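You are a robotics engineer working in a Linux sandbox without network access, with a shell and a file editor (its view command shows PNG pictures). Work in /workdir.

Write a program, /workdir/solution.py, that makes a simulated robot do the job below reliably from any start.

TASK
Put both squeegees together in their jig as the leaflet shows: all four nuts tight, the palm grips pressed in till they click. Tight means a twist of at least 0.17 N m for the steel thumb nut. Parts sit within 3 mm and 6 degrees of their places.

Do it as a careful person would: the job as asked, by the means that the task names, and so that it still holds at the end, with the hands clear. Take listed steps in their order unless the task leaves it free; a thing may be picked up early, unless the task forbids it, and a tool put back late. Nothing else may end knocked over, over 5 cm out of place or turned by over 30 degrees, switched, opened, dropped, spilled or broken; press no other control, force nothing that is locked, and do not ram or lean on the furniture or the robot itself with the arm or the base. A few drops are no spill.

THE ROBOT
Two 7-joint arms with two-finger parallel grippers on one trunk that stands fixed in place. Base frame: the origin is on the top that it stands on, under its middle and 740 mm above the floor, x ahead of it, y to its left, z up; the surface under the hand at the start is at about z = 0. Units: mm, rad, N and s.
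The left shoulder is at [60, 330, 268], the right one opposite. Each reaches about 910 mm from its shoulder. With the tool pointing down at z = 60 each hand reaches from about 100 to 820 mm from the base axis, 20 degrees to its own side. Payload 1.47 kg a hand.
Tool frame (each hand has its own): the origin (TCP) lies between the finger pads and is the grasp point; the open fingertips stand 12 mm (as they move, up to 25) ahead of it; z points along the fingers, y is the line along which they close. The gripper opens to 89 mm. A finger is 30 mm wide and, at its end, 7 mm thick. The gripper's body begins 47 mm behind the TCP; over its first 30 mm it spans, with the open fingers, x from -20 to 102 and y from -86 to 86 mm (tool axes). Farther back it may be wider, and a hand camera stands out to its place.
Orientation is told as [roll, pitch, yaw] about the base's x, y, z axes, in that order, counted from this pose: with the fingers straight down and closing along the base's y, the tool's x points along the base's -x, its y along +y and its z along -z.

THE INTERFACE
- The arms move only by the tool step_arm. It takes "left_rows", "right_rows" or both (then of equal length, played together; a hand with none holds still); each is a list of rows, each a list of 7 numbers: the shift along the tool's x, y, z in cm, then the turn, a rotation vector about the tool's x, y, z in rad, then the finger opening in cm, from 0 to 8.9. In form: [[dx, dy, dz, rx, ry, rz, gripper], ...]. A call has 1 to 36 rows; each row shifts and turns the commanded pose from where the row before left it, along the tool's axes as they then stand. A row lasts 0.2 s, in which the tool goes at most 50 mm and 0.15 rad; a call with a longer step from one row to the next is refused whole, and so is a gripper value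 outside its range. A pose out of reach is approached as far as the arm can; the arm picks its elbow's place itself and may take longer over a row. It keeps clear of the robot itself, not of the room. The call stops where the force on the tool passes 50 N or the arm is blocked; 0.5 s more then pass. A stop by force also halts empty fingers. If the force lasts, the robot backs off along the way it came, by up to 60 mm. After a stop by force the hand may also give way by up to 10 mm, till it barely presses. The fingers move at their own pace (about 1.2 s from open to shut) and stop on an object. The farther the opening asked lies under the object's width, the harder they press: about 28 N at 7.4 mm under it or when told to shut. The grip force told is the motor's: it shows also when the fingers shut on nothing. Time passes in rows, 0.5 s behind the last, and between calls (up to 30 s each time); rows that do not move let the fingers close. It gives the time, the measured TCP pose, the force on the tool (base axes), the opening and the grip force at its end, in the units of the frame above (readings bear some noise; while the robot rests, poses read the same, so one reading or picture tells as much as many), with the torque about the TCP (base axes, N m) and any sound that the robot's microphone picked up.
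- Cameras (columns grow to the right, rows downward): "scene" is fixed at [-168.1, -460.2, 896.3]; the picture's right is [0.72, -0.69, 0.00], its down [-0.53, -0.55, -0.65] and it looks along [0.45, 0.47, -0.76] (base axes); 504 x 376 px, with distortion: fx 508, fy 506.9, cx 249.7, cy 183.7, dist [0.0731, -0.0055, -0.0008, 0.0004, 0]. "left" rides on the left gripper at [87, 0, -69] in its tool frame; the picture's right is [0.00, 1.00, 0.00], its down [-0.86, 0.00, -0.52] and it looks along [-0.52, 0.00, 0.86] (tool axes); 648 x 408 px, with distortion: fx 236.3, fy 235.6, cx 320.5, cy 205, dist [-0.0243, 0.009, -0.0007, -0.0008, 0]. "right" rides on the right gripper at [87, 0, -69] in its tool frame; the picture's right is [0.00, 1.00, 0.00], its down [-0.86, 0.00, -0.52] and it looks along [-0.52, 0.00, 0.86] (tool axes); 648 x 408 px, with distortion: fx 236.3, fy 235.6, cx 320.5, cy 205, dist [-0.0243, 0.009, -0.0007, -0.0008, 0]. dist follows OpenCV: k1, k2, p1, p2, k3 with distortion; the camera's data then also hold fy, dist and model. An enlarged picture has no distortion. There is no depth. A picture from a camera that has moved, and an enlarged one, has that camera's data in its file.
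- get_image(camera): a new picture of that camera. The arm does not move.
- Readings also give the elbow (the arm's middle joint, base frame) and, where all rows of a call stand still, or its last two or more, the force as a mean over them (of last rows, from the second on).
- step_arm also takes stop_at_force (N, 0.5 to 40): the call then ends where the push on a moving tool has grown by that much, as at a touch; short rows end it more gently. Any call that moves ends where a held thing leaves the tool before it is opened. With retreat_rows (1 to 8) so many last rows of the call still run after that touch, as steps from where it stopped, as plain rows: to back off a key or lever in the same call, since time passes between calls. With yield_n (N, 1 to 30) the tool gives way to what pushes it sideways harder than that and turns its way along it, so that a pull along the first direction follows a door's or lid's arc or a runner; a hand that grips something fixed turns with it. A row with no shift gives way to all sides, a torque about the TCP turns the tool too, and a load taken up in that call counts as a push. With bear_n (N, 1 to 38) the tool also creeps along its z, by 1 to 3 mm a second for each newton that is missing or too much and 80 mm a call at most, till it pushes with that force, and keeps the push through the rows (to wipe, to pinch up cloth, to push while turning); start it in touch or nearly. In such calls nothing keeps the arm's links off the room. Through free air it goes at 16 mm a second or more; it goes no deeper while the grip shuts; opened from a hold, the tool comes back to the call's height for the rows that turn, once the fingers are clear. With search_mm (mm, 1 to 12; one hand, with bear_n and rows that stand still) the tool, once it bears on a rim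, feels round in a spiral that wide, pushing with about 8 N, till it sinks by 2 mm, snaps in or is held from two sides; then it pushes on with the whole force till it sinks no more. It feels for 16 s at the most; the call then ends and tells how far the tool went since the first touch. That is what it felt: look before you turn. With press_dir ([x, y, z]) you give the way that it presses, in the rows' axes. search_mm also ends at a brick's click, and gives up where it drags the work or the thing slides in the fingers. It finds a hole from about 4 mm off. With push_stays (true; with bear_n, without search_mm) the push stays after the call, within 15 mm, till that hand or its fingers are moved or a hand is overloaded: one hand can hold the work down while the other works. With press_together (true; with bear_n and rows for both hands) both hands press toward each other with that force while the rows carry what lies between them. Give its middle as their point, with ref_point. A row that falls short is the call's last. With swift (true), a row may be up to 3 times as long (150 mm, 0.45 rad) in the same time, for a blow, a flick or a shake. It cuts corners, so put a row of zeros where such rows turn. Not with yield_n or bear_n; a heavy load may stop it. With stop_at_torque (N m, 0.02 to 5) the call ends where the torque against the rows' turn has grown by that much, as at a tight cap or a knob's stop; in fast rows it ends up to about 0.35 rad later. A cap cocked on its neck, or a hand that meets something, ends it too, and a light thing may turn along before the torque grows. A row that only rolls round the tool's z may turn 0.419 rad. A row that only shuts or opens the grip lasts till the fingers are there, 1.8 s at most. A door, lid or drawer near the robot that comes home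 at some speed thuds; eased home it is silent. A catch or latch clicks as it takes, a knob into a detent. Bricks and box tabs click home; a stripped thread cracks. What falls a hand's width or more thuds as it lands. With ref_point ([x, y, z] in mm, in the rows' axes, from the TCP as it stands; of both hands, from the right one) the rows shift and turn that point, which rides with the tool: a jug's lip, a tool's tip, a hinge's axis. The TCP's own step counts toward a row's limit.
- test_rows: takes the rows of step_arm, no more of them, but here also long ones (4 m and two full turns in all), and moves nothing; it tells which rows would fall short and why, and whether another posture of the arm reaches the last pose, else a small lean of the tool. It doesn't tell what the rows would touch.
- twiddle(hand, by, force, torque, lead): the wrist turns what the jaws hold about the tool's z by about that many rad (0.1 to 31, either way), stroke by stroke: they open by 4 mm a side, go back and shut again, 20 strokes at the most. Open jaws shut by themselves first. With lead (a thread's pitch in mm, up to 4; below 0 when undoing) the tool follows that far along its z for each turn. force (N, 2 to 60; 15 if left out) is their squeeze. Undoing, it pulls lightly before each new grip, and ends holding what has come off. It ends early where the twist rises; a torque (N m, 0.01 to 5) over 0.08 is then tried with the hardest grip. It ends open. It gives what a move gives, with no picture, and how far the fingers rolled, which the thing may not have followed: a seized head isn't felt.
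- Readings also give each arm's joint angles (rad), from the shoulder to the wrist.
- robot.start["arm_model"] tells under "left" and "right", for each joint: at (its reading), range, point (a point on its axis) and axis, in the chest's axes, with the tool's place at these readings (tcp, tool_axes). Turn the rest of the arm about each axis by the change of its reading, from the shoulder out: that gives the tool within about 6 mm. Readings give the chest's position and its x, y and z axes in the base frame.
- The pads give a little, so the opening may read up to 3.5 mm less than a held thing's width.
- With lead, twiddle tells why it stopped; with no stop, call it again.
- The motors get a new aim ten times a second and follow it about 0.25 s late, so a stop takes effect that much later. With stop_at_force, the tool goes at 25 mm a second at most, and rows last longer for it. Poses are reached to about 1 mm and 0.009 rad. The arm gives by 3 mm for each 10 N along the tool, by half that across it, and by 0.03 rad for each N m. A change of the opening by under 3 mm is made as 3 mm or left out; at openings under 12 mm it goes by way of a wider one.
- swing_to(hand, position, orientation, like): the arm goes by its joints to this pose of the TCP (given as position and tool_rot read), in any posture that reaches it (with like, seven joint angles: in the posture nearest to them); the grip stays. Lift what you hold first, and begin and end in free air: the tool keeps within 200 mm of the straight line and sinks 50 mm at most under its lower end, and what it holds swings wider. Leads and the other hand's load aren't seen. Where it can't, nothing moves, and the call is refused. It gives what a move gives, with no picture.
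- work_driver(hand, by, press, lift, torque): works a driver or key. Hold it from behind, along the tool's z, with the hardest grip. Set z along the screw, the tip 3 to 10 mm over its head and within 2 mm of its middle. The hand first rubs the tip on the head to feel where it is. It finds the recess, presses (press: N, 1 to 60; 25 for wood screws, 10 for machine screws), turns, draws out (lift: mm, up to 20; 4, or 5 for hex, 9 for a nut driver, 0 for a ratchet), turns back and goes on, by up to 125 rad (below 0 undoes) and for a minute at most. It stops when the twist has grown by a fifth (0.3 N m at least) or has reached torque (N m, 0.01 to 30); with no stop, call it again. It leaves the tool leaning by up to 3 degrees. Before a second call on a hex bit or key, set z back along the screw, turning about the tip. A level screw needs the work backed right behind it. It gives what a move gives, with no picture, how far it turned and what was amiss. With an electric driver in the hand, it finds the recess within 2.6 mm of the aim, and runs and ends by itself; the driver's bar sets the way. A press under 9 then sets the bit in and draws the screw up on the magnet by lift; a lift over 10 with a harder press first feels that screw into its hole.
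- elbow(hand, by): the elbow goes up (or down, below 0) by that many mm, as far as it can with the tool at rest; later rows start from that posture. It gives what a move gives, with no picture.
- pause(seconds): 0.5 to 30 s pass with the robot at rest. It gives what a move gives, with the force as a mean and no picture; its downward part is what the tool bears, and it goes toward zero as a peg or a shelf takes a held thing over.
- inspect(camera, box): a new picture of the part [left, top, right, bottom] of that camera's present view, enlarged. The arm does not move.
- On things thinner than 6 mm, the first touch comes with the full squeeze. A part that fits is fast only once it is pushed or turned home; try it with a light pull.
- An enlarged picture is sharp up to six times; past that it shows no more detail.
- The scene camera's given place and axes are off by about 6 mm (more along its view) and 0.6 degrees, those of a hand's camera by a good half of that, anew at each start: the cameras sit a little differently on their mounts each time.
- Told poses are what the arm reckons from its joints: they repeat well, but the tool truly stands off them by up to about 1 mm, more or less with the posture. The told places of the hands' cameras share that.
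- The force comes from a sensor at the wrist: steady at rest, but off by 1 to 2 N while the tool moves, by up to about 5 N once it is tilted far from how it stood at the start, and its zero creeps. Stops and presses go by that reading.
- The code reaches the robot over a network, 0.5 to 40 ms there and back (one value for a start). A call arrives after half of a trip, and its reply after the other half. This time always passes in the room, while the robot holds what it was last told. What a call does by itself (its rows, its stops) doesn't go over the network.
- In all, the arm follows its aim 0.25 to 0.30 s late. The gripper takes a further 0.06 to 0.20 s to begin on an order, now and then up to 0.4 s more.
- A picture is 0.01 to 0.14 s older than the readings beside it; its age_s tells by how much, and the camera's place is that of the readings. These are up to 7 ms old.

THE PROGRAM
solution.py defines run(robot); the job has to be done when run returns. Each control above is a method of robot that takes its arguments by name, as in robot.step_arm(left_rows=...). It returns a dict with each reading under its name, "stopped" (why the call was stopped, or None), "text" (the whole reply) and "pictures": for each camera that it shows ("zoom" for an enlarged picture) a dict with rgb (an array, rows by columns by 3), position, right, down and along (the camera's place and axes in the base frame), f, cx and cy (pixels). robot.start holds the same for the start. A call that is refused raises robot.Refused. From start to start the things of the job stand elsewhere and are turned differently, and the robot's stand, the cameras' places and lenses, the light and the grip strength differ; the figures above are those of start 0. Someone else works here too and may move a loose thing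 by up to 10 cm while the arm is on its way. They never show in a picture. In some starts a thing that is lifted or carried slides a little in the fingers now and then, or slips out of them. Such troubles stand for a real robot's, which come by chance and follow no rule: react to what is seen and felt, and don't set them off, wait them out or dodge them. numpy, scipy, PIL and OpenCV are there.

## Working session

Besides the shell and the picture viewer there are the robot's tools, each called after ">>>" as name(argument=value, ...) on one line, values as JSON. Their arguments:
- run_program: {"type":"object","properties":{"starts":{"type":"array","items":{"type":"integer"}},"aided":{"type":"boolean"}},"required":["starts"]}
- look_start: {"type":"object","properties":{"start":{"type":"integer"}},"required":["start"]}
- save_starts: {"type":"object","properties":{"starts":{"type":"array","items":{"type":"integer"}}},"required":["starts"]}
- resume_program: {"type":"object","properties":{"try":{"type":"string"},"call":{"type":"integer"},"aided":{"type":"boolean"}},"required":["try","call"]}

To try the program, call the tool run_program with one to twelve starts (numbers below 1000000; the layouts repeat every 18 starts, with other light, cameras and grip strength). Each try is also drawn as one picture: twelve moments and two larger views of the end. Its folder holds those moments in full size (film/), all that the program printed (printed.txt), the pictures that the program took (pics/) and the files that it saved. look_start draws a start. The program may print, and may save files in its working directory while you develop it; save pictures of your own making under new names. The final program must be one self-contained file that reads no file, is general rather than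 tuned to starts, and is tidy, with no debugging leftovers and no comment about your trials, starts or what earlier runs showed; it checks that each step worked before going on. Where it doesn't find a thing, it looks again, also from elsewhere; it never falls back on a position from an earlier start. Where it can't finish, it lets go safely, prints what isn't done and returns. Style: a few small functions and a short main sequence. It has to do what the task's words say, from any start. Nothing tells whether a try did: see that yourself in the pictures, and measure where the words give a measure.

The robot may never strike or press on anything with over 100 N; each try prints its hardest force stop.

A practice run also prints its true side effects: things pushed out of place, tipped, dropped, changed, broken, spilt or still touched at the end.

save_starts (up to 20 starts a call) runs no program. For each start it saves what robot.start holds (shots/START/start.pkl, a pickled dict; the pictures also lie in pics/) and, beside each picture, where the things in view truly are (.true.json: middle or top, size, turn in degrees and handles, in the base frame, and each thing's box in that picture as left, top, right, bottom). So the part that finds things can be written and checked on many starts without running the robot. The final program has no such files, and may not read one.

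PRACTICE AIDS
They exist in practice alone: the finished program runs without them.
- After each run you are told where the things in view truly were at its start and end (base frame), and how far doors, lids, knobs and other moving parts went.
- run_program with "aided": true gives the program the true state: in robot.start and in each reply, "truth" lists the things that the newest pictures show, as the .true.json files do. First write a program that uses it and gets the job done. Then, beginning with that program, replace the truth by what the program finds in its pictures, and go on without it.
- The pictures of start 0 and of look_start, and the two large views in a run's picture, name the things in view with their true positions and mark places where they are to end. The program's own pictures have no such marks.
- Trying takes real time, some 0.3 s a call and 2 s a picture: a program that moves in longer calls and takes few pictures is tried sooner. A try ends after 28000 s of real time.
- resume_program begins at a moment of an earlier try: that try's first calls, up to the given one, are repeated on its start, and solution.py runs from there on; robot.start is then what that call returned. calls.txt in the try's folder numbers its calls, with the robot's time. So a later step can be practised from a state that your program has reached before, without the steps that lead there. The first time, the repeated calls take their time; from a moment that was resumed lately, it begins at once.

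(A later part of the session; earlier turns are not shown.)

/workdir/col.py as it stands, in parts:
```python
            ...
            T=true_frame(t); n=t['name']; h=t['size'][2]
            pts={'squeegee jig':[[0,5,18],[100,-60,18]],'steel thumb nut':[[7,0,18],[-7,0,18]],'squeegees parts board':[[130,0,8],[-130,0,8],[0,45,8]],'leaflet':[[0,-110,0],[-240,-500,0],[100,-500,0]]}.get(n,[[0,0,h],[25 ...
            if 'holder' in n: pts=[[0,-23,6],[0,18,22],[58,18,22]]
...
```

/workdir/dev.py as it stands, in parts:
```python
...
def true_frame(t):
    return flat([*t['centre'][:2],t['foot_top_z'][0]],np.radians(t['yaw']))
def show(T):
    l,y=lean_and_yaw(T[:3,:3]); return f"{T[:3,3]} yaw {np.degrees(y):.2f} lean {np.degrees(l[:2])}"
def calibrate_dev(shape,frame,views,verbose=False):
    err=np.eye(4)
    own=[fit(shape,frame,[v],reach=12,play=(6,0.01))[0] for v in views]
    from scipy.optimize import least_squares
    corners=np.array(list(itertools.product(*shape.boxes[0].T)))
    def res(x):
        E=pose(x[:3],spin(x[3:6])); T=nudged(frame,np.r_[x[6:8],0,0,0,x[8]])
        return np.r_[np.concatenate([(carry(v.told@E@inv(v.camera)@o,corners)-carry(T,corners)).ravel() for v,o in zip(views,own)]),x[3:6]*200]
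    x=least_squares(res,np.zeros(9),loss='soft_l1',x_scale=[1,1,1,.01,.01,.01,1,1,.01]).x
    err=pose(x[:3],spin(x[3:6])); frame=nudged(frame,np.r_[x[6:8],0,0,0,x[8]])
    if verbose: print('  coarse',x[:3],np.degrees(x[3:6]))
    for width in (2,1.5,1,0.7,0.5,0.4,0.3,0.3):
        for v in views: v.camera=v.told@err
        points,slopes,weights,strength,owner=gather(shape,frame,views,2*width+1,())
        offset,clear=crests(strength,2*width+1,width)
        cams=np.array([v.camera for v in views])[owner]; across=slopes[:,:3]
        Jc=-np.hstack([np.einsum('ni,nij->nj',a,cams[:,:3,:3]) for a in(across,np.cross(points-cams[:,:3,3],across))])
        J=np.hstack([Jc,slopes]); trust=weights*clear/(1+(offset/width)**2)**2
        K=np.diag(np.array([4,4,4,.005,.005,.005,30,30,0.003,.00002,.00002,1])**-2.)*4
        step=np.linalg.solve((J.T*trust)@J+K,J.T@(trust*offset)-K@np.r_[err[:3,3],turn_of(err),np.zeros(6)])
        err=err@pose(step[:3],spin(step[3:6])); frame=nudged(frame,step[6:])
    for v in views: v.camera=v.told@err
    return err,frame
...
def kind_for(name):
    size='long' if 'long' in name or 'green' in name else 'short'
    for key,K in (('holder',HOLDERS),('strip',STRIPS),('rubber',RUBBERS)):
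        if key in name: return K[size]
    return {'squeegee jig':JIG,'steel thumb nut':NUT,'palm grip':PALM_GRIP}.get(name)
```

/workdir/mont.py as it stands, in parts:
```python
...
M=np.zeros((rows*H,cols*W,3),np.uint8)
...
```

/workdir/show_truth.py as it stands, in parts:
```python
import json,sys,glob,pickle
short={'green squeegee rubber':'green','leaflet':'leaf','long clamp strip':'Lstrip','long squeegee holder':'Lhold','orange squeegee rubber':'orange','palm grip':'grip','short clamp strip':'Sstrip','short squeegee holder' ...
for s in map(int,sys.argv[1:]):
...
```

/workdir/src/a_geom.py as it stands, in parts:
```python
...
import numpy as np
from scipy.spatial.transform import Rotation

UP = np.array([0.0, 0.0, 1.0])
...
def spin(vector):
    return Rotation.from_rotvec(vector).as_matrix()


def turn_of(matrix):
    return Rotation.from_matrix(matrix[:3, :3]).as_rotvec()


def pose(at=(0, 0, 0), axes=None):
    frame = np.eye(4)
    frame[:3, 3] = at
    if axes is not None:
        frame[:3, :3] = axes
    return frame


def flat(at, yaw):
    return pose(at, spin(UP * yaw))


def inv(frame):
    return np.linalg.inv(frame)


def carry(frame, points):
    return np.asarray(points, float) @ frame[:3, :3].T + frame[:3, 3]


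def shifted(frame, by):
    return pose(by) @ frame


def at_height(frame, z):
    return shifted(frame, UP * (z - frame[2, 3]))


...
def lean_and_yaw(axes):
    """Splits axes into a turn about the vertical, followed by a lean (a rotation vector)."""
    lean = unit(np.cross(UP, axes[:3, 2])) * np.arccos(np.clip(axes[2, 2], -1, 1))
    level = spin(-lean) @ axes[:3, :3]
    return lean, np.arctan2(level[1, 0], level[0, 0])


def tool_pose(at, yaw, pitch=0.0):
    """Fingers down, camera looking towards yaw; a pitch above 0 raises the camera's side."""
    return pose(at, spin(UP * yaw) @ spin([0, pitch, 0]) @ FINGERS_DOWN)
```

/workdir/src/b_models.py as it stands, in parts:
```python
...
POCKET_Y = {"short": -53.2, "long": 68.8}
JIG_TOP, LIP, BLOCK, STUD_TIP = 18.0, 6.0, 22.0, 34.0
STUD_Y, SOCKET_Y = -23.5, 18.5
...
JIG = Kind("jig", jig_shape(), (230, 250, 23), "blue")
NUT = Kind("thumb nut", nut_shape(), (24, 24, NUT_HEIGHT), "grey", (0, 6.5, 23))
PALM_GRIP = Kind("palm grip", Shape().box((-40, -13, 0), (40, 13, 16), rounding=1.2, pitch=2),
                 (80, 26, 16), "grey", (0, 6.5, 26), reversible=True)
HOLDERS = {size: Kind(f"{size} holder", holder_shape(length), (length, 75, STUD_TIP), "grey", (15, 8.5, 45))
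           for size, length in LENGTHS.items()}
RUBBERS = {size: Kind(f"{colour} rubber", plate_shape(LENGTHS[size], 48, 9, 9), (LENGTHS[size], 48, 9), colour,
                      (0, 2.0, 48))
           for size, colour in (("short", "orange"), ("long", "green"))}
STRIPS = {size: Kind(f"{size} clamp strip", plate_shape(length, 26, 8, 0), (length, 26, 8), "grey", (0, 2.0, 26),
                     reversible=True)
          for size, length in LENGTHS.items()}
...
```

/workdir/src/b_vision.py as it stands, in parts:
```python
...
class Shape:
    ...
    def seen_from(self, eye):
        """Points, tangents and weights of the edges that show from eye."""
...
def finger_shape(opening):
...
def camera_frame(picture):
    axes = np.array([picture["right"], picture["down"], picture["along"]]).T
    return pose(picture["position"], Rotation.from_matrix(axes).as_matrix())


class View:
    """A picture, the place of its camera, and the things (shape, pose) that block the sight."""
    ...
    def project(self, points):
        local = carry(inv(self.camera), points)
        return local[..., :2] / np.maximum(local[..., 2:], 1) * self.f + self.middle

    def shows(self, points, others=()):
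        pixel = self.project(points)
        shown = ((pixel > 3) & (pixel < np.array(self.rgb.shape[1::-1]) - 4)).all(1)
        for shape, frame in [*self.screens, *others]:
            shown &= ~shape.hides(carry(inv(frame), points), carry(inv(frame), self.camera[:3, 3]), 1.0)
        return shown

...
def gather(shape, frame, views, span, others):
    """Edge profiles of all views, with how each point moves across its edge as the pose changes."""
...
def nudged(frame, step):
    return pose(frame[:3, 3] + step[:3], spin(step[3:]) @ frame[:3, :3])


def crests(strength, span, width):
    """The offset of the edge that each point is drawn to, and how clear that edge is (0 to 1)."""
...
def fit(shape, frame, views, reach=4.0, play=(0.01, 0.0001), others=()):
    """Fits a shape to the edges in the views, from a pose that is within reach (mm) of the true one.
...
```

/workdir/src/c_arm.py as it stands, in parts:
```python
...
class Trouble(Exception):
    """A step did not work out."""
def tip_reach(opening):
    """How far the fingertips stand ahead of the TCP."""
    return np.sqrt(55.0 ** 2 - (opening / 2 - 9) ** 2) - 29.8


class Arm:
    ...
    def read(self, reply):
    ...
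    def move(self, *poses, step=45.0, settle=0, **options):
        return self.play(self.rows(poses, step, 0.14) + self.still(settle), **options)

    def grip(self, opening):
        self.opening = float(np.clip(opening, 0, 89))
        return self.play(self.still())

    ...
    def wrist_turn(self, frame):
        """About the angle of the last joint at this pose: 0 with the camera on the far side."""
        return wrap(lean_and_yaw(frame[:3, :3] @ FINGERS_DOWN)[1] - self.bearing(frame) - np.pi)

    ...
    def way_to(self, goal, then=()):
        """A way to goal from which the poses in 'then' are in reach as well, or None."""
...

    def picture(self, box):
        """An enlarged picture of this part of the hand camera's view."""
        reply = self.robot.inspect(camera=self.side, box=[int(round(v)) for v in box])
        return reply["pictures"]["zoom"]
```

View /workdir/v/leaf.png

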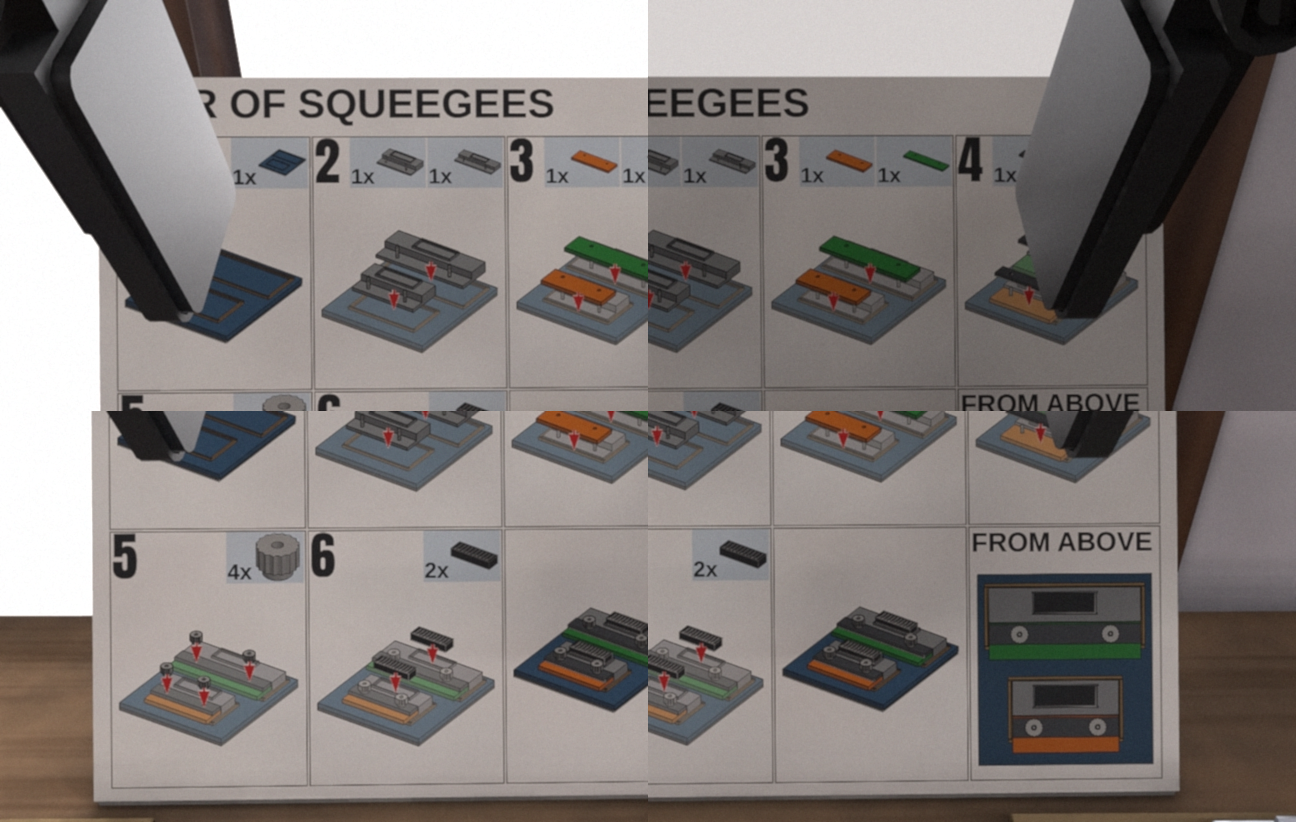

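```bash
cd /workdir && python - <<'E'
import re
s=open('src/a_geom.py').read()
s=s.replace("from scipy.spatial.transform","from scipy.optimize import least_squares\nfrom scipy.spatial.transform")
open('src/a_geom.py','w').write(s)
s=open('src/b_vision.py').read()
s+='''

def calibrate(shape, frame, views):
    """How the camera truly sits on its mount, from several views of one level thing.
    Returns that error, the thing's pose, and the share of its edges that were found."""
    corners = np.array(list(itertools.product(*shape.boxes[0].T)))
    seen = [carry(inv(view.camera) @ fit(shape, frame, [view], 12, (6, 0.01))[0], corners) for view in views]

    def unpack(x):
        return pose(x[:3], spin(x[3:6] / 100)), nudged(frame, np.r_[x[6:8], 0, 0, 0, x[8] / 100])

    def misses(x):
        error, place = unpack(x)
        return np.r_[np.ravel([carry(view.told @ error, points) - carry(place, corners)
                               for view, points in zip(views, seen)]), 2 * x[3:6]]

    error, frame = unpack(least_squares(misses, np.zeros(9), loss="soft_l1").x)
    stiffness = 4 * np.diag(np.array([4, 4, 4, 0.005, 0.005, 0.005, 30, 30, 0.003, 2e-5, 2e-5, 1]) ** -2)
    for width in (2, 1.5, 1, 0.7, 0.5, 0.4, 0.3, 0.3):
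        for view in views:
            view.camera = view.told @ error
        points, slopes, weights, strength, owner = gather(shape, frame, views, 2 * width + 1, ())
        offset, clear = crests(strength, 2 * width + 1, width)
        cameras, across = np.array([view.camera for view in views])[owner], slopes[:, :3]
        moves = across, np.cross(points - cameras[:, :3, 3], across)
        slopes = np.hstack([-np.einsum("ni,nij->nj", move, cameras[:, :3, :3]) for move in moves] + [slopes])
        trust = weights * clear / (1 + (offset / width) ** 2) ** 2
        strayed = np.r_[error[:3, 3], turn_of(error), np.zeros(6)]
        step = np.linalg.solve((slopes.T * trust) @ slopes + stiffness, slopes.T @ (trust * offset) - stiffness @ strayed)
        error, frame = error @ pose(step[:3], spin(step[3:6])), nudged(frame, step[6:])
    return error, frame, np.average(clear / (1 + (offset / 0.6) ** 4), weights=weights)
'''
open('src/b_vision.py','w').write(s)
s=open('src/c_arm.py').read()
i=s.index('    def picture(self, box):')
s=s[:i]+'''    def camera_at(self, tool):
        return tool @ self.told_mount @ self.mount_error

    def view(self, points=None):
        """An enlarged picture from the hand's camera that takes in these points."""
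        whole = np.array(self.lens["rgb"].shape[1::-1])
        middle, share = whole * [0.5, 0.33], 0.33
        if points is not None:
            local = carry(inv(self.camera_at(self.tool)), points)
            pixels = local[:, :2] / np.maximum(local[:, 2:], 1) * self.lens["f"] + [self.lens["cx"], self.lens["cy"]]
            low, high = np.clip([pixels.min(0), pixels.max(0)], 0, whole)
            middle, share = (low + high) / 2, max(((high - low) / whole).max() / 2, 1 / 12)
        middle = np.clip(middle, share * whole, (1 - share) * whole)
        box = np.rint([*(middle - share * whole), *(middle + share * whole)]).astype(int).tolist()
        picture = self.robot.inspect(camera=self.side, box=box)["pictures"]["zoom"]
        tool = camera_frame(picture) @ inv(self.told_mount)
        return View(picture, self.mount_error, tool, [(finger_shape(self.width), tool)])
'''
open('src/c_arm.py','w').write(s)
E
cat > t_util.py <<'E'

import pickle, time
np.set_printoptions(precision=2,suppress=True,linewidth=170)
def show(T):
    l,y=lean_and_yaw(T[:3,:3]); return f"{T[:3,3]} yaw {np.degrees(y):.2f} lean {np.degrees(l[:2])}"
def delta(T): return f"{T[:3,3]} rot {np.degrees(turn_of(T))}"
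def true_frame(t): return flat([*t['centre'][:2],t['foot_top_z'][0]],np.radians(t['yaw']))
def overlay(view,items):
    im=view.rgb[:,:,::-1].copy()
    for shape,frame in items:
        p,t,w=shape.seen_from(carry(inv(frame),view.camera[:3,3])); p=carry(frame,p); ok=view.shows(p,[i for i in items if i[0] is not shape])
        for u,v in view.project(p[ok]): cv2.circle(im,(int(u*16),int(v*16)),12,(0,0,255),-1,cv2.LINE_AA,4)
    return im
COUNT=[0]
def save(view,items,name):
    COUNT[0]+=1; cv2.imwrite(f'o{COUNT[0]:03d}_{name}.png',overlay(view,items))
class Spy:
    def __init__(s,robot): s.r=robot; s.start=robot.start; s.Refused=robot.Refused; s.truth={}; s.note(robot.start); s.n=0; s.loud=False
    def note(s,r):
        for t in r.get('truth',[]):
            for k in [k for k in s.truth if k[0]==t['name'] and (t['name'] not in('steel thumb nut','palm grip','squeegees parts board') or np.linalg.norm(np.subtract(k[1],t['centre']))<10)]: del s.truth[k]
            s.truth[(t['name'],tuple(t['centre']))]=t
    def __getattr__(s,name):
        def call(**k):
            r=getattr(s.r,name)(**k); s.note(r); s.n+=1
            if name in('twiddle',) or 'bear_n' in k or r.get('stopped') or 'sound' in r['text'].lower() or 'click' in r['text'].lower():
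                print(f'   [{s.n}] {name}',{a:b for a,b in k.items() if 'rows' not in a},'|',' / '.join(l for l in r['text'].split('\n') if not any(l.startswith(p) for p in('left_','right_','chest','t:'))), '| keys', [a for a in r if not any(a.startswith(p) for p in('left_','right_','chest'))])
            return r
        return call
    def find(s,name,near=(0,0)):
        return min([t for t in s.truth.values() if t['name']==name],key=lambda t:np.hypot(*np.subtract(t['centre'][:2],near)))
def state(a,tag=''): print(f'   {tag} {a.side} tcp {a.tool[:3,3]} aimoff {(a.tool-a.aim)[:3,3]} w {a.width} F {a.force} T {a.torque}')
def travel(a,T,then=()):
    w=a.way_to(T,then)
    if w is None: raise Trouble(f'no way {a.side} {T[:3,3]}')
    return a.move(*w,settle=3)
park=lambda a: tool_pose([220,a.sign*600,330],np.pi)
def do_calib(a,spy):
    name='orange squeegee rubber' if a.side=='left' else 'green squeegee rubber'
    t=spy.find(name); c=np.array(t['centre']); kind=RUBBERS['short' if a.side=='left' else 'long']
    az=np.arctan2(*(c[:2]-a.shoulder)[::-1]); views=[]
    for rel,z in((-2.2,190),(-1.3,110),(-0.4,200),(0.4,100),(1.3,190),(2.2,120)):
        yaw=az+np.pi+rel; d=np.array([np.cos(yaw),np.sin(yaw),0])
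        travel(a,tool_pose(c*[1,1,0]+d*(87-0.26*(z+45))+UP*z,yaw)); views.append(a.view())
    a.mount_error,fr,sc=calibrate(kind.shape,true_frame(t),views); print('calib',a.side,delta(a.mount_error),show(fr),sc)
def examine(a,kind,frame,yaws,play=(1,0.01),others=(),tag='x'):
    c=kind.middle(frame); views=[]
    for yaw in yaws:
        d=np.array([np.cos(yaw),np.sin(yaw),0]); dist=max(190,kind.size[0]*1.2)
        T=tool_pose([0,0,0],yaw); T[:3,3]=c+dist*(np.cos(0.3)*UP-np.sin(0.3)*d)-carry(T,a.told_mount[:3,3])
        travel(a,T); views.append(a.view(kind.corners(frame,12)))
    fr,sc=fit(kind.shape,frame,views,4,play,others); print('examine',kind.name,show(fr),round(sc,2)); save(views[-1],[(kind.shape,fr),*others],tag)
    return fr
def grasp_pose(kind,frame,flip):
    y,z,w=kind.hold
    return frame@tool_pose([0,y,z+tip_reach(w)],flip)
E
cat > t_mech.py <<'E'

def pick(a,kind,frame,dest):
    best=min((0,np.pi),key=lambda f:max(abs(a.wrist_turn(grasp_pose(kind,frame,f))),abs(a.wrist_turn(grasp_pose(kind,dest,f)))))
    yaw=lean_and_yaw(frame)[1]+best
    a.grip(kind.hold[2]+22)
    frame=examine(a,kind,frame,[yaw-0.5,yaw+0.5],tag='pick')
    G=grasp_pose(kind,frame,best)
    travel(a,shifted(G,UP*50)); a.move(shifted(G,UP*12)); r=a.move(G,settle=2,stop_at_force=6); state(a,'down')
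    a.grip(0); state(a,'shut'); held=inv(a.tool)@frame
    a.move(at_height(a.aim,130),settle=3); state(a,'lifted')
    v=a.view(kind.corners(a.tool@held,8)); fr,sc=fit(kind.shape,v.tool@held,[v],3,(1,0.02)); save(v,[(kind.shape,fr)],'held')
    print('  in hand moved',delta(inv(v.tool@held)@fr),round(sc,2))
    return inv(v.tool)@fr
def hover(a,kind,held,base_kind,base,seat,lift,side):
    T=base@pose([0,side,lift])@seat@inv(held)
    travel(a,at_height(T,130)); a.move(T,settle=3)
    v=a.view(np.vstack([base_kind.corners(base,5),kind.corners(a.tool@held,5)]))
    fr,sc=fit(kind.shape,v.tool@held,[v],3,(1,0.02)); print('  in hand moved',delta(inv(v.tool@held)@fr),round(sc,2)); held=inv(v.tool)@fr
    b,sc=fit(base_kind.shape,base,[v],2,(0.3,0.002),[(kind.shape,fr)]); print('  base moved',delta(inv(base)@b),round(sc,2)); save(v,[(kind.shape,fr),(base_kind.shape,b)],'hover')
    return held,b
def away(a): a.move(at_height(a.aim,200)); travel(a,park(a))
def run(robot):
    spy=Spy(robot); L,R=Arm(spy,'left'),Arm(spy,'right')
    for a in(L,R): a.move(at_height(a.aim,340)); travel(a,park(a))
    for a in(L,R): do_calib(a,spy); away(a)
    jig=examine(R,JIG,true_frame(spy.find('squeegee jig')),[np.pi+0.3,np.pi+1.3],tag='jig')
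    # holder
    H=HOLDERS['short']; seat=pose([0,POCKET_Y['short'],JIG_TOP])
    held=pick(R,H,true_frame(spy.find('short squeegee holder')),jig@seat)
    held,jig=hover(R,H,held,JIG,jig,seat,50,0)
    G=jig@seat@inv(held); R.move(shifted(G,UP*12),settle=3); state(R,'above')
    R.move(shifted(G,-UP*3),step=2,stop_at_force=6); state(R,'touch'); print('  short of seat',(R.tool-G)[:3,3])
    R.grip(65); R.move(shifted(R.aim,UP*60))
    holder=examine(R,H,jig@seat,[np.pi+0.3,np.pi+1.3],tag='holder'); print('  vs seat',delta(inv(jig@seat)@holder), spy.find('short squeegee holder'))
    away(R)
    for a,K,name,seat in((L,RUBBERS['short'],'orange squeegee rubber',pose([0,STUD_Y-9,LIP])),(R,STRIPS['short'],'short clamp strip',pose([0,STUD_Y,LIP+9]))):
        held=pick(a,K,true_frame(spy.find(name)),holder@seat)
        held,holder=hover(a,K,held,H,holder,seat,45,-45)
        G=holder@seat@inv(held); up=STUD_TIP-seat[2,3]
        a.move(shifted(G,UP*45)); a.move(shifted(G,UP*(up+4)),settle=3); state(a,'above')
        v=a.view(H.corners(holder,5)); save(v,[(K.shape,v.tool@held),(H.shape,holder)],'above')
        a.move(shifted(G,-UP*2),step=2,stop_at_force=6); state(a,'touch'); print('  short of seat',(a.tool-G)[:3,3])
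        v=a.view(H.corners(holder,5)); save(v,[(K.shape,v.tool@held),(H.shape,holder)],'touch')
        a.grip(K.hold[2]+10); state(a,'open'); a.move(shifted(a.aim,UP*60))
        fr=examine(a,K,holder@seat,[np.pi+0.3*-a.sign,np.pi+1.3*-a.sign],play=(3,0.03),others=[(H.shape,holder)],tag='placed'); print('  vs seat',delta(inv(holder@seat)@fr), spy.find(name))
        away(a)
    pickle.dump(dict(err={a.side:a.mount_error for a in(L,R)},start={k:v for k,v in robot.start.items()},holder=holder,jig=jig,truth=spy.truth),open('state.pkl','wb'))
E
cat src/a_geom.py src/b_vision.py src/b_models.py src/b_search.py src/c_arm.py t_util.py t_mech.py > solution.py; python -c "import solution"
```

```text
(no output)
```

>>> run_program(starts=[14], aided=true)

```text
start 14: the program ran to its end; ended at 179 s after 153 calls; force stops 0; side effects: none; picture: runs/008_start14/film.png
truly, at the start (base frame, mm): squeegee jig middle [370.0, -20.0, 12.0], turned -90.0 degrees; long squeegee holder middle [502.0, 332.0, 25.0], turned 95.0 degrees; green squeegee rubber middle [389.0, -315.0, 20.0], turned -90.0 degrees; long clamp strip middle [314.0, 275.0, 19.0], turned -90.0 degrees; short squeegee holder middle [488.0, -315.0, 25.0], turned -90.0 degrees; orange squeegee rubber middle [389.0, 275.0, 20.0], turned -90.0 degrees; short clamp strip middle [314.0, -315.0, 19.0], turned -90.0 degrees; steel thumb nut middle [174.0, 315.0, 9.0], turned 129.0 degrees; steel thumb nut middle [186.0, 253.0, 9.0], turned -80.0 degrees; palm grip middle [130.0, 188.0, 8.0], turned -31.0 degrees; steel thumb nut middle [250.0, -360.0, 17.0], turned -90.0 degrees; steel thumb nut middle [163.0, -373.0, 9.0], turned 169.0 degrees; palm grip middle [250.0, -245.0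, 16.0], turned -90.0 degrees; squeegees parts board middle [380.0, -315.0, 8.0], turned -90.0 degrees; squeegees parts board middle [380.0, 275.0, 8.0], turned -90.0 degrees; leaflet middle [655.0, -20.0, 133.0], turned -90.0 degrees
truly, at the end (base frame, mm): squeegee jig middle [370.0, -20.0, 12.0], turned -90.0 degrees; long squeegee holder middle [502.0, 332.0, 25.0], turned 95.0 degrees; green squeegee rubber middle [389.0, -315.0, 20.0], turned -90.0 degrees; long clamp strip middle [314.0, 275.0, 19.0], turned -90.0 degrees; short squeegee holder middle [318.0, -20.0, 35.0], turned -90.0 degrees; orange squeegee rubber middle [285.0, -19.0, 31.0], turned -90.0 degrees; short clamp strip middle [267.0, -19.0, 36.0], turned -90.0 degrees; steel thumb nut middle [174.0, 315.0, 9.0], turned 129.0 degrees; steel thumb nut middle [186.0, 253.0, 9.0], turned -80.0 degrees; palm grip middle [130.0, 188.0, 8.0], turned -31.0 degrees; steel thumb nut middle [250.0, -360.0, 17.0], turned -90.0 degrees; steel thumb nut middle [163.0, -373.0, 9.0], turned 169.0 degrees; palm grip middle [250.0, -245.0, 16.0], turned -90.0 degrees
] / stopped in row 10 (left hand): the force on the tool changed by as much as was asked; the commanded pose now lies on the row's line, as far along as the tool got | keys ['stopped', 'text', 't', "left joints allow a turn about the tool's z of", 'stopped in row 10 (left hand)', 'truth', 'pictures']
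   touch left tcp [285.3 -18.3  63.7] aimoff [0. 0. 0.] w 48.0 F [-0.5  0.2  0.4] T [ 0.01 -0.09  0.01]
  short of seat [ 0.07 -0.31 15.31]
   open left tcp [284.8 -18.   63.4] aimoff [-0.5  0.3 -0.3] w 58.0 F [-2.3  0.6  0. ] T [0.04 0.06 0.03]
examine orange rubber [285.15 -18.35  25.44] yaw -89.36 lean [-0.49  0.59] 0.77
  vs seat [-0.57  1.02  1.57] rot [-0.19 -0.46  0.26] {'name': 'orange squeegee rubber', 'centre': [286.0, -19.0, 30.0], 'size': [140.0, 48.0, 9.0], 'yaw': -90.0, 'tilt': 0, 'foot_top_z': [25.0, 34.0]}
examine short clamp strip [ 313.49 -314.73   15.26] yaw -89.83 lean [0.02 0.03] 0.83
   down right tcp [ 312.1 -314.5   44.8] aimoff [-1.4   0.24  2.49] w 47.5 F [ 0.  -0.1  0.4] T [0.01 0.02 0.  ]
   shut right tcp [ 312.2 -314.5   44.9] aimoff [-1.3   0.24  2.59] w 26.0 F [ 0.1 -0.4  0.9] T [-0.01 -0.04  0.  ]
   lifted right tcp [ 312.4 -313.9  132.2] aimoff [-1.1   0.84  2.2 ] w 26.0 F [ 0.1  0.1 -0.6] T [-0.02  0.02  0.  ]
  in hand moved [-0.43 -0.37 -0.  ] rot [ 0.02 -0.    0.35] 0.84
  in hand moved [ 0.61  0.07 -0.24] rot [0.01 0.12 0.02] 0.88
  base moved [ 1.2   0.75 -0.01] rot [-0.   -0.   -0.14] 0.7
   above right tcp [290.9 -19.   87.8] aimoff [-2.26  0.52  2.11] w 26.0 F [-0.1  0.1 -0.5] T [-0.02  0.    0.01]
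   [141] step_arm {'stop_at_force': 6} | right joints allow a turn about the tool's z of: [3.665, -2.269] / stopped in row 6 (right hand): the force on the tool changed by as much as was asked; the commanded pose now lies on the row's line, as far along as the tool got | keys ['stopped', 'text', 't', "right joints allow a turn about the tool's z of", 'stopped in row 6 (right hand)', 'truth', 'pictures']
   touch right tcp [291.7 -17.9  81.9] aimoff [0. 0. 0.] w 26.0 F [-0.2  0.   0.7] T [ 0.06 -0.02  0.01]
  short of seat [-1.46  1.62 19.21]
   open right tcp [291.1 -18.7  82. ] aimoff [-0.6 -0.8  0.1] w 36.5 F [-0.1  0.   0.7] T [-0.02  0.02  0.  ]
examine short clamp strip [294.68 -19.3   31.53] yaw -89.72 lean [0.09 0.05] 0.52
  vs seat [-0.71  0.76 -1.26] rot [0.36 0.11 0.03] {'name': 'short clamp strip', 'centre': [267.0, -19.0, 36.0], 'size': [140.0, 26.0, 8.0], 'yaw': -90.0, 'tilt': 170, 'foot_top_z': [30.0, 42.0]}
```

```bash
cd /workdir && cut -c1-330 runs/008_start14/printed.txt; ls runs/008_start14
```

```text
calib left [-0.74 -0.71  9.32] rot [-0.24  0.33  0.1 ] [388.27 276.16  15.  ] yaw -89.64 lean [-0.  0.] 0.5948996214386825
calib right [-3.35  2.83 -3.61] rot [ 0.05 -0.09 -0.02] [ 388.35 -314.58   15.  ] yaw -89.78 lean [-0.  0.] 0.5690289288365986
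examine jig [369.72 -20.15  -0.26] yaw -89.82 lean [0.06 0.3 ] 0.64
examine short holder [ 486.65 -314.72    8.25] yaw -89.72 lean [-0.05  0.04] 0.78
   down right tcp [ 501.2 -314.3   39.9] aimoff [-0.47  0.32 -0.36] w 66.8 F [0.  0.3 0.6] T [-0.04  0.    0.  ]
   shut right tcp [ 501.2 -314.3   40.1] aimoff [-0.47  0.32 -0.16] w 45.2 F [0.2 0.  0.6] T [ 0.04 -0.02 -0.02]
   lifted right tcp [ 502.2 -314.8  129.7] aimoff [ 0.53 -0.18 -0.3 ] w 45.2 F [-0.1  0.4 -1.3] T [-0.06 -0.02  0.  ]
  in hand moved [ 0.06  0.23 -0.12] rot [-0.1  -0.12  0.38] 0.74
  in hand moved [ 0.05  0.03 -0.01] rot [ 0.03  0.03 -0.02] 0.71
  base moved [-0.12  0.58  0.03] rot [-0.01 -0.    0.08] 0.71
   above right tcp [331.1 -20.7  61.6] aimoff [-0.49 -0.74 -0.38] w 45.2 F [-0.2  0.  -1.4] T [ 0.   -0.04 -0.01]
   [74] step_arm {'stop_at_force': 6} | right joints allow a turn about the tool's z of: [3.665, -3.142] / stopped in row 8 (right hand): the force on the tool changed by as much as was asked; the commanded pose now lies on the row's line, as far along as the tool got | keys ['stopped', 'text', 't', "right joints allow a turn ab
   touch right tcp [332.1 -20.4  50.4] aimoff [0. 0. 0.] w 45.2 F [ 0.9  0.3 -0.9] T [-0.04 -0.06  0.06]
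  short of seat [ 0.51 -0.44  0.42]
examine short holder [316.38 -20.5   17.63] yaw -89.77 lean [-0.02  0.4 ] 0.7
  vs seat [ 0.21 -0.81 -0.43] rot [-0.09 -0.08 -0.03] {'name': 'short squeegee holder', 'centre': [317.0, -20.0, 35.0], 'size': [140.0, 75.0, 34.0], 'yaw': -90.0, 'tilt': 0, 'foot_top_z': [18.0, 52.0]}
examine orange rubber [388.23 276.02  15.11] yaw -89.66 lean [-0.01  0.03] 0.78
   down left tcp [388.2 276.   39.2] aimoff [-0.04 -0.03 -1.02] w 70.0 F [-0.5  0.  -0.3] T [ 0.   -0.07  0.  ]
   shut left tcp [388.4 276.   39.3] aimoff [ 0.16 -0.03 -0.92] w 48.0 F [-0.7 -0.3  0.4] T [ 0.05 -0.02  0.01]
   lifted left tcp [388.6 276.  128.9] aimoff [ 0.36 -0.03 -1.1 ] w 48.0 F [-0.5  0.  -1.5] T [ 0.   -0.08  0.  ]
  in hand moved [ 0.99 -0.81 -0.28] rot [ 0.03  0.12 -0.06] 0.83
  in hand moved [-0.04  0.06 -0.05] rot [ 0.05 -0.12  0.07] 0.84
  base moved [-1.78  0.2   0.02] rot [0.   0.   0.16] 0.74
   above left tcp [285.8 -17.8  79.3] aimoff [ 0.57  0.19 -1.09] w 48.0 F [-0.7  0.  -0.9] T [ 0.   -0.1   0.01]
   [107] step_arm {'stop_at_force': 6} | left joints allow a turn about the tool's z of: [2.269, -4.363] / stopped in row 10 (left hand): the force on the tool changed by as much as was asked; the commanded pose now lies on the row's line, as far along as the tool got | keys ['stopped', 'text', 't', "left joints allow a turn abo
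   touch left tcp [285.3 -18.3  63.7] aimoff [0. 0. 0.] w 48.0 F [-0.5  0.2  0.4] T [ 0.01 -0.09  0.01]
  short of seat [ 0.07 -0.31 15.31]
   open left tcp [284.8 -18.   63.4] aimoff [-0.5  0.3 -0.3] w 58.0 F [-2.3  0.6  0. ] T [0.04 0.06 0.03]
examine orange rubber [285.15 -18.35  25.44] yaw -89.36 lean [-0.49  0.59] 0.77
  vs seat [-0.57  1.02  1.57] rot [-0.19 -0.46  0.26] {'name': 'orange squeegee rubber', 'centre': [286.0, -19.0, 30.0], 'size': [140.0, 48.0, 9.0], 'yaw': -90.0, 'tilt': 0, 'foot_top_z': [25.0, 34.0]}
examine short clamp strip [ 313.49 -314.73   15.26] yaw -89.83 lean [0.02 0.03] 0.83
   down right tcp [ 312.1 -314.5   44.8] aimoff [-1.4   0.24  2.49] w 47.5 F [ 0.  -0.1  0.4] T [0.01 0.02 0.  ]
   shut right tcp [ 312.2 -314.5   44.9] aimoff [-1.3   0.24  2.59] w 26.0 F [ 0.1 -0.4  0.9] T [-0.01 -0.04  0.  ]
   lifted right tcp [ 312.4 -313.9  132.2] aimoff [-1.1   0.84  2.2 ] w 26.0 F [ 0.1  0.1 -0.6] T [-0.02  0.02  0.  ]
  in hand moved [-0.43 -0.37 -0.  ] rot [ 0.02 -0.    0.35] 0.84
  in hand moved [ 0.61  0.07 -0.24] rot [0.01 0.12 0.02] 0.88
  base moved [ 1.2   0.75 -0.01] rot [-0.   -0.   -0.14] 0.7
   above right tcp [290.9 -19.   87.8] aimoff [-2.26  0.52  2.11] w 26.0 F [-0.1  0.1 -0.5] T [-0.02  0.    0.01]
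   [141] step_arm {'stop_at_force': 6} | right joints allow a turn about the tool's z of: [3.665, -2.269] / stopped in row 6 (right hand): the force on the tool changed by as much as was asked; the commanded pose now lies on the row's line, as far along as the tool got | keys ['stopped', 'text', 't', "right joints allow a turn a
   touch right tcp [291.7 -17.9  81.9] aimoff [0. 0. 0.] w 26.0 F [-0.2  0.   0.7] T [ 0.06 -0.02  0.01]
  short of seat [-1.46  1.62 19.21]
   open right tcp [291.1 -18.7  82. ] aimoff [-0.6 -0.8  0.1] w 36.5 F [-0.1  0.   0.7] T [-0.02  0.02  0.  ]
examine short clamp strip [294.68 -19.3   31.53] yaw -89.72 lean [0.09 0.05] 0.52
  vs seat [-0.71  0.76 -1.26] rot [0.36 0.11 0.03] {'name': 'short clamp strip', 'centre': [267.0, -19.0, 36.0], 'size': [140.0, 26.0, 8.0], 'yaw': -90.0, 'tilt': 170, 'foot_top_z': [30.0, 42.0]}
calls.txt
film
film.png
o001_jig.png
o002_pick.png
o003_held.png
o004_hover.png
o005_holder.png
o006_pick.png
o007_held.png
o008_hover.png
o009_above.png
o010_touch.png
o011_placed.png
o012_pick.png
o013_held.png
o014_hover.png
o015_above.png
o016_touch.png
o017_placed.png
pics
printed.txt
solution.py
state.pkl
```

```bash
cd /workdir && cat mont.py; cd runs/008_start14 && python -c "
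import cv2,numpy as np
ims=[cv2.imread(f) for f in ['o004_hover.png','o008_hover.png','o009_above.png','o010_touch.png','o011_placed.png','o016_touch.png']]
print([i.shape for i in ims])
H=max(i.shape[0] for i in ims); W=max(i.shape[1] for i in ims); M=np.zeros((3*H,2*W,3),np.uint8)
for k,i in enumerate(ims): M[k//2*H:k//2*H+i.shape[0],k%2*W:k%2*W+i.shape[1]]=i
cv2.imwrite('/workdir/v/m1.png',M)"
```

```text
import cv2, numpy as np, sys
out,cols=sys.argv[1],int(sys.argv[2])
I=[cv2.imread(f) for f in sys.argv[3:]]
H=max(i.shape[0] for i in I); W=max(i.shape[1] for i in I)
rows=(len(I)+cols-1)//cols
M=np.zeros((rows*H,cols*W,3),np.uint8)
for k,i in enumerate(I):
    M[k//cols*H:k//cols*H+i.shape[0],k%cols*W:k%cols*W+i.shape[1]]=i
    cv2.putText(M,sys.argv[3+k].split('/')[-1][:-4],(k%cols*W+4,k//cols*H+14),0,0.5,(0,255,255),1)
cv2.imwrite(out,M)
[(411, 648, 3), (411, 648, 3), (411, 648, 3), (411, 648, 3), (411, 648, 3), (411, 648, 3)]
```

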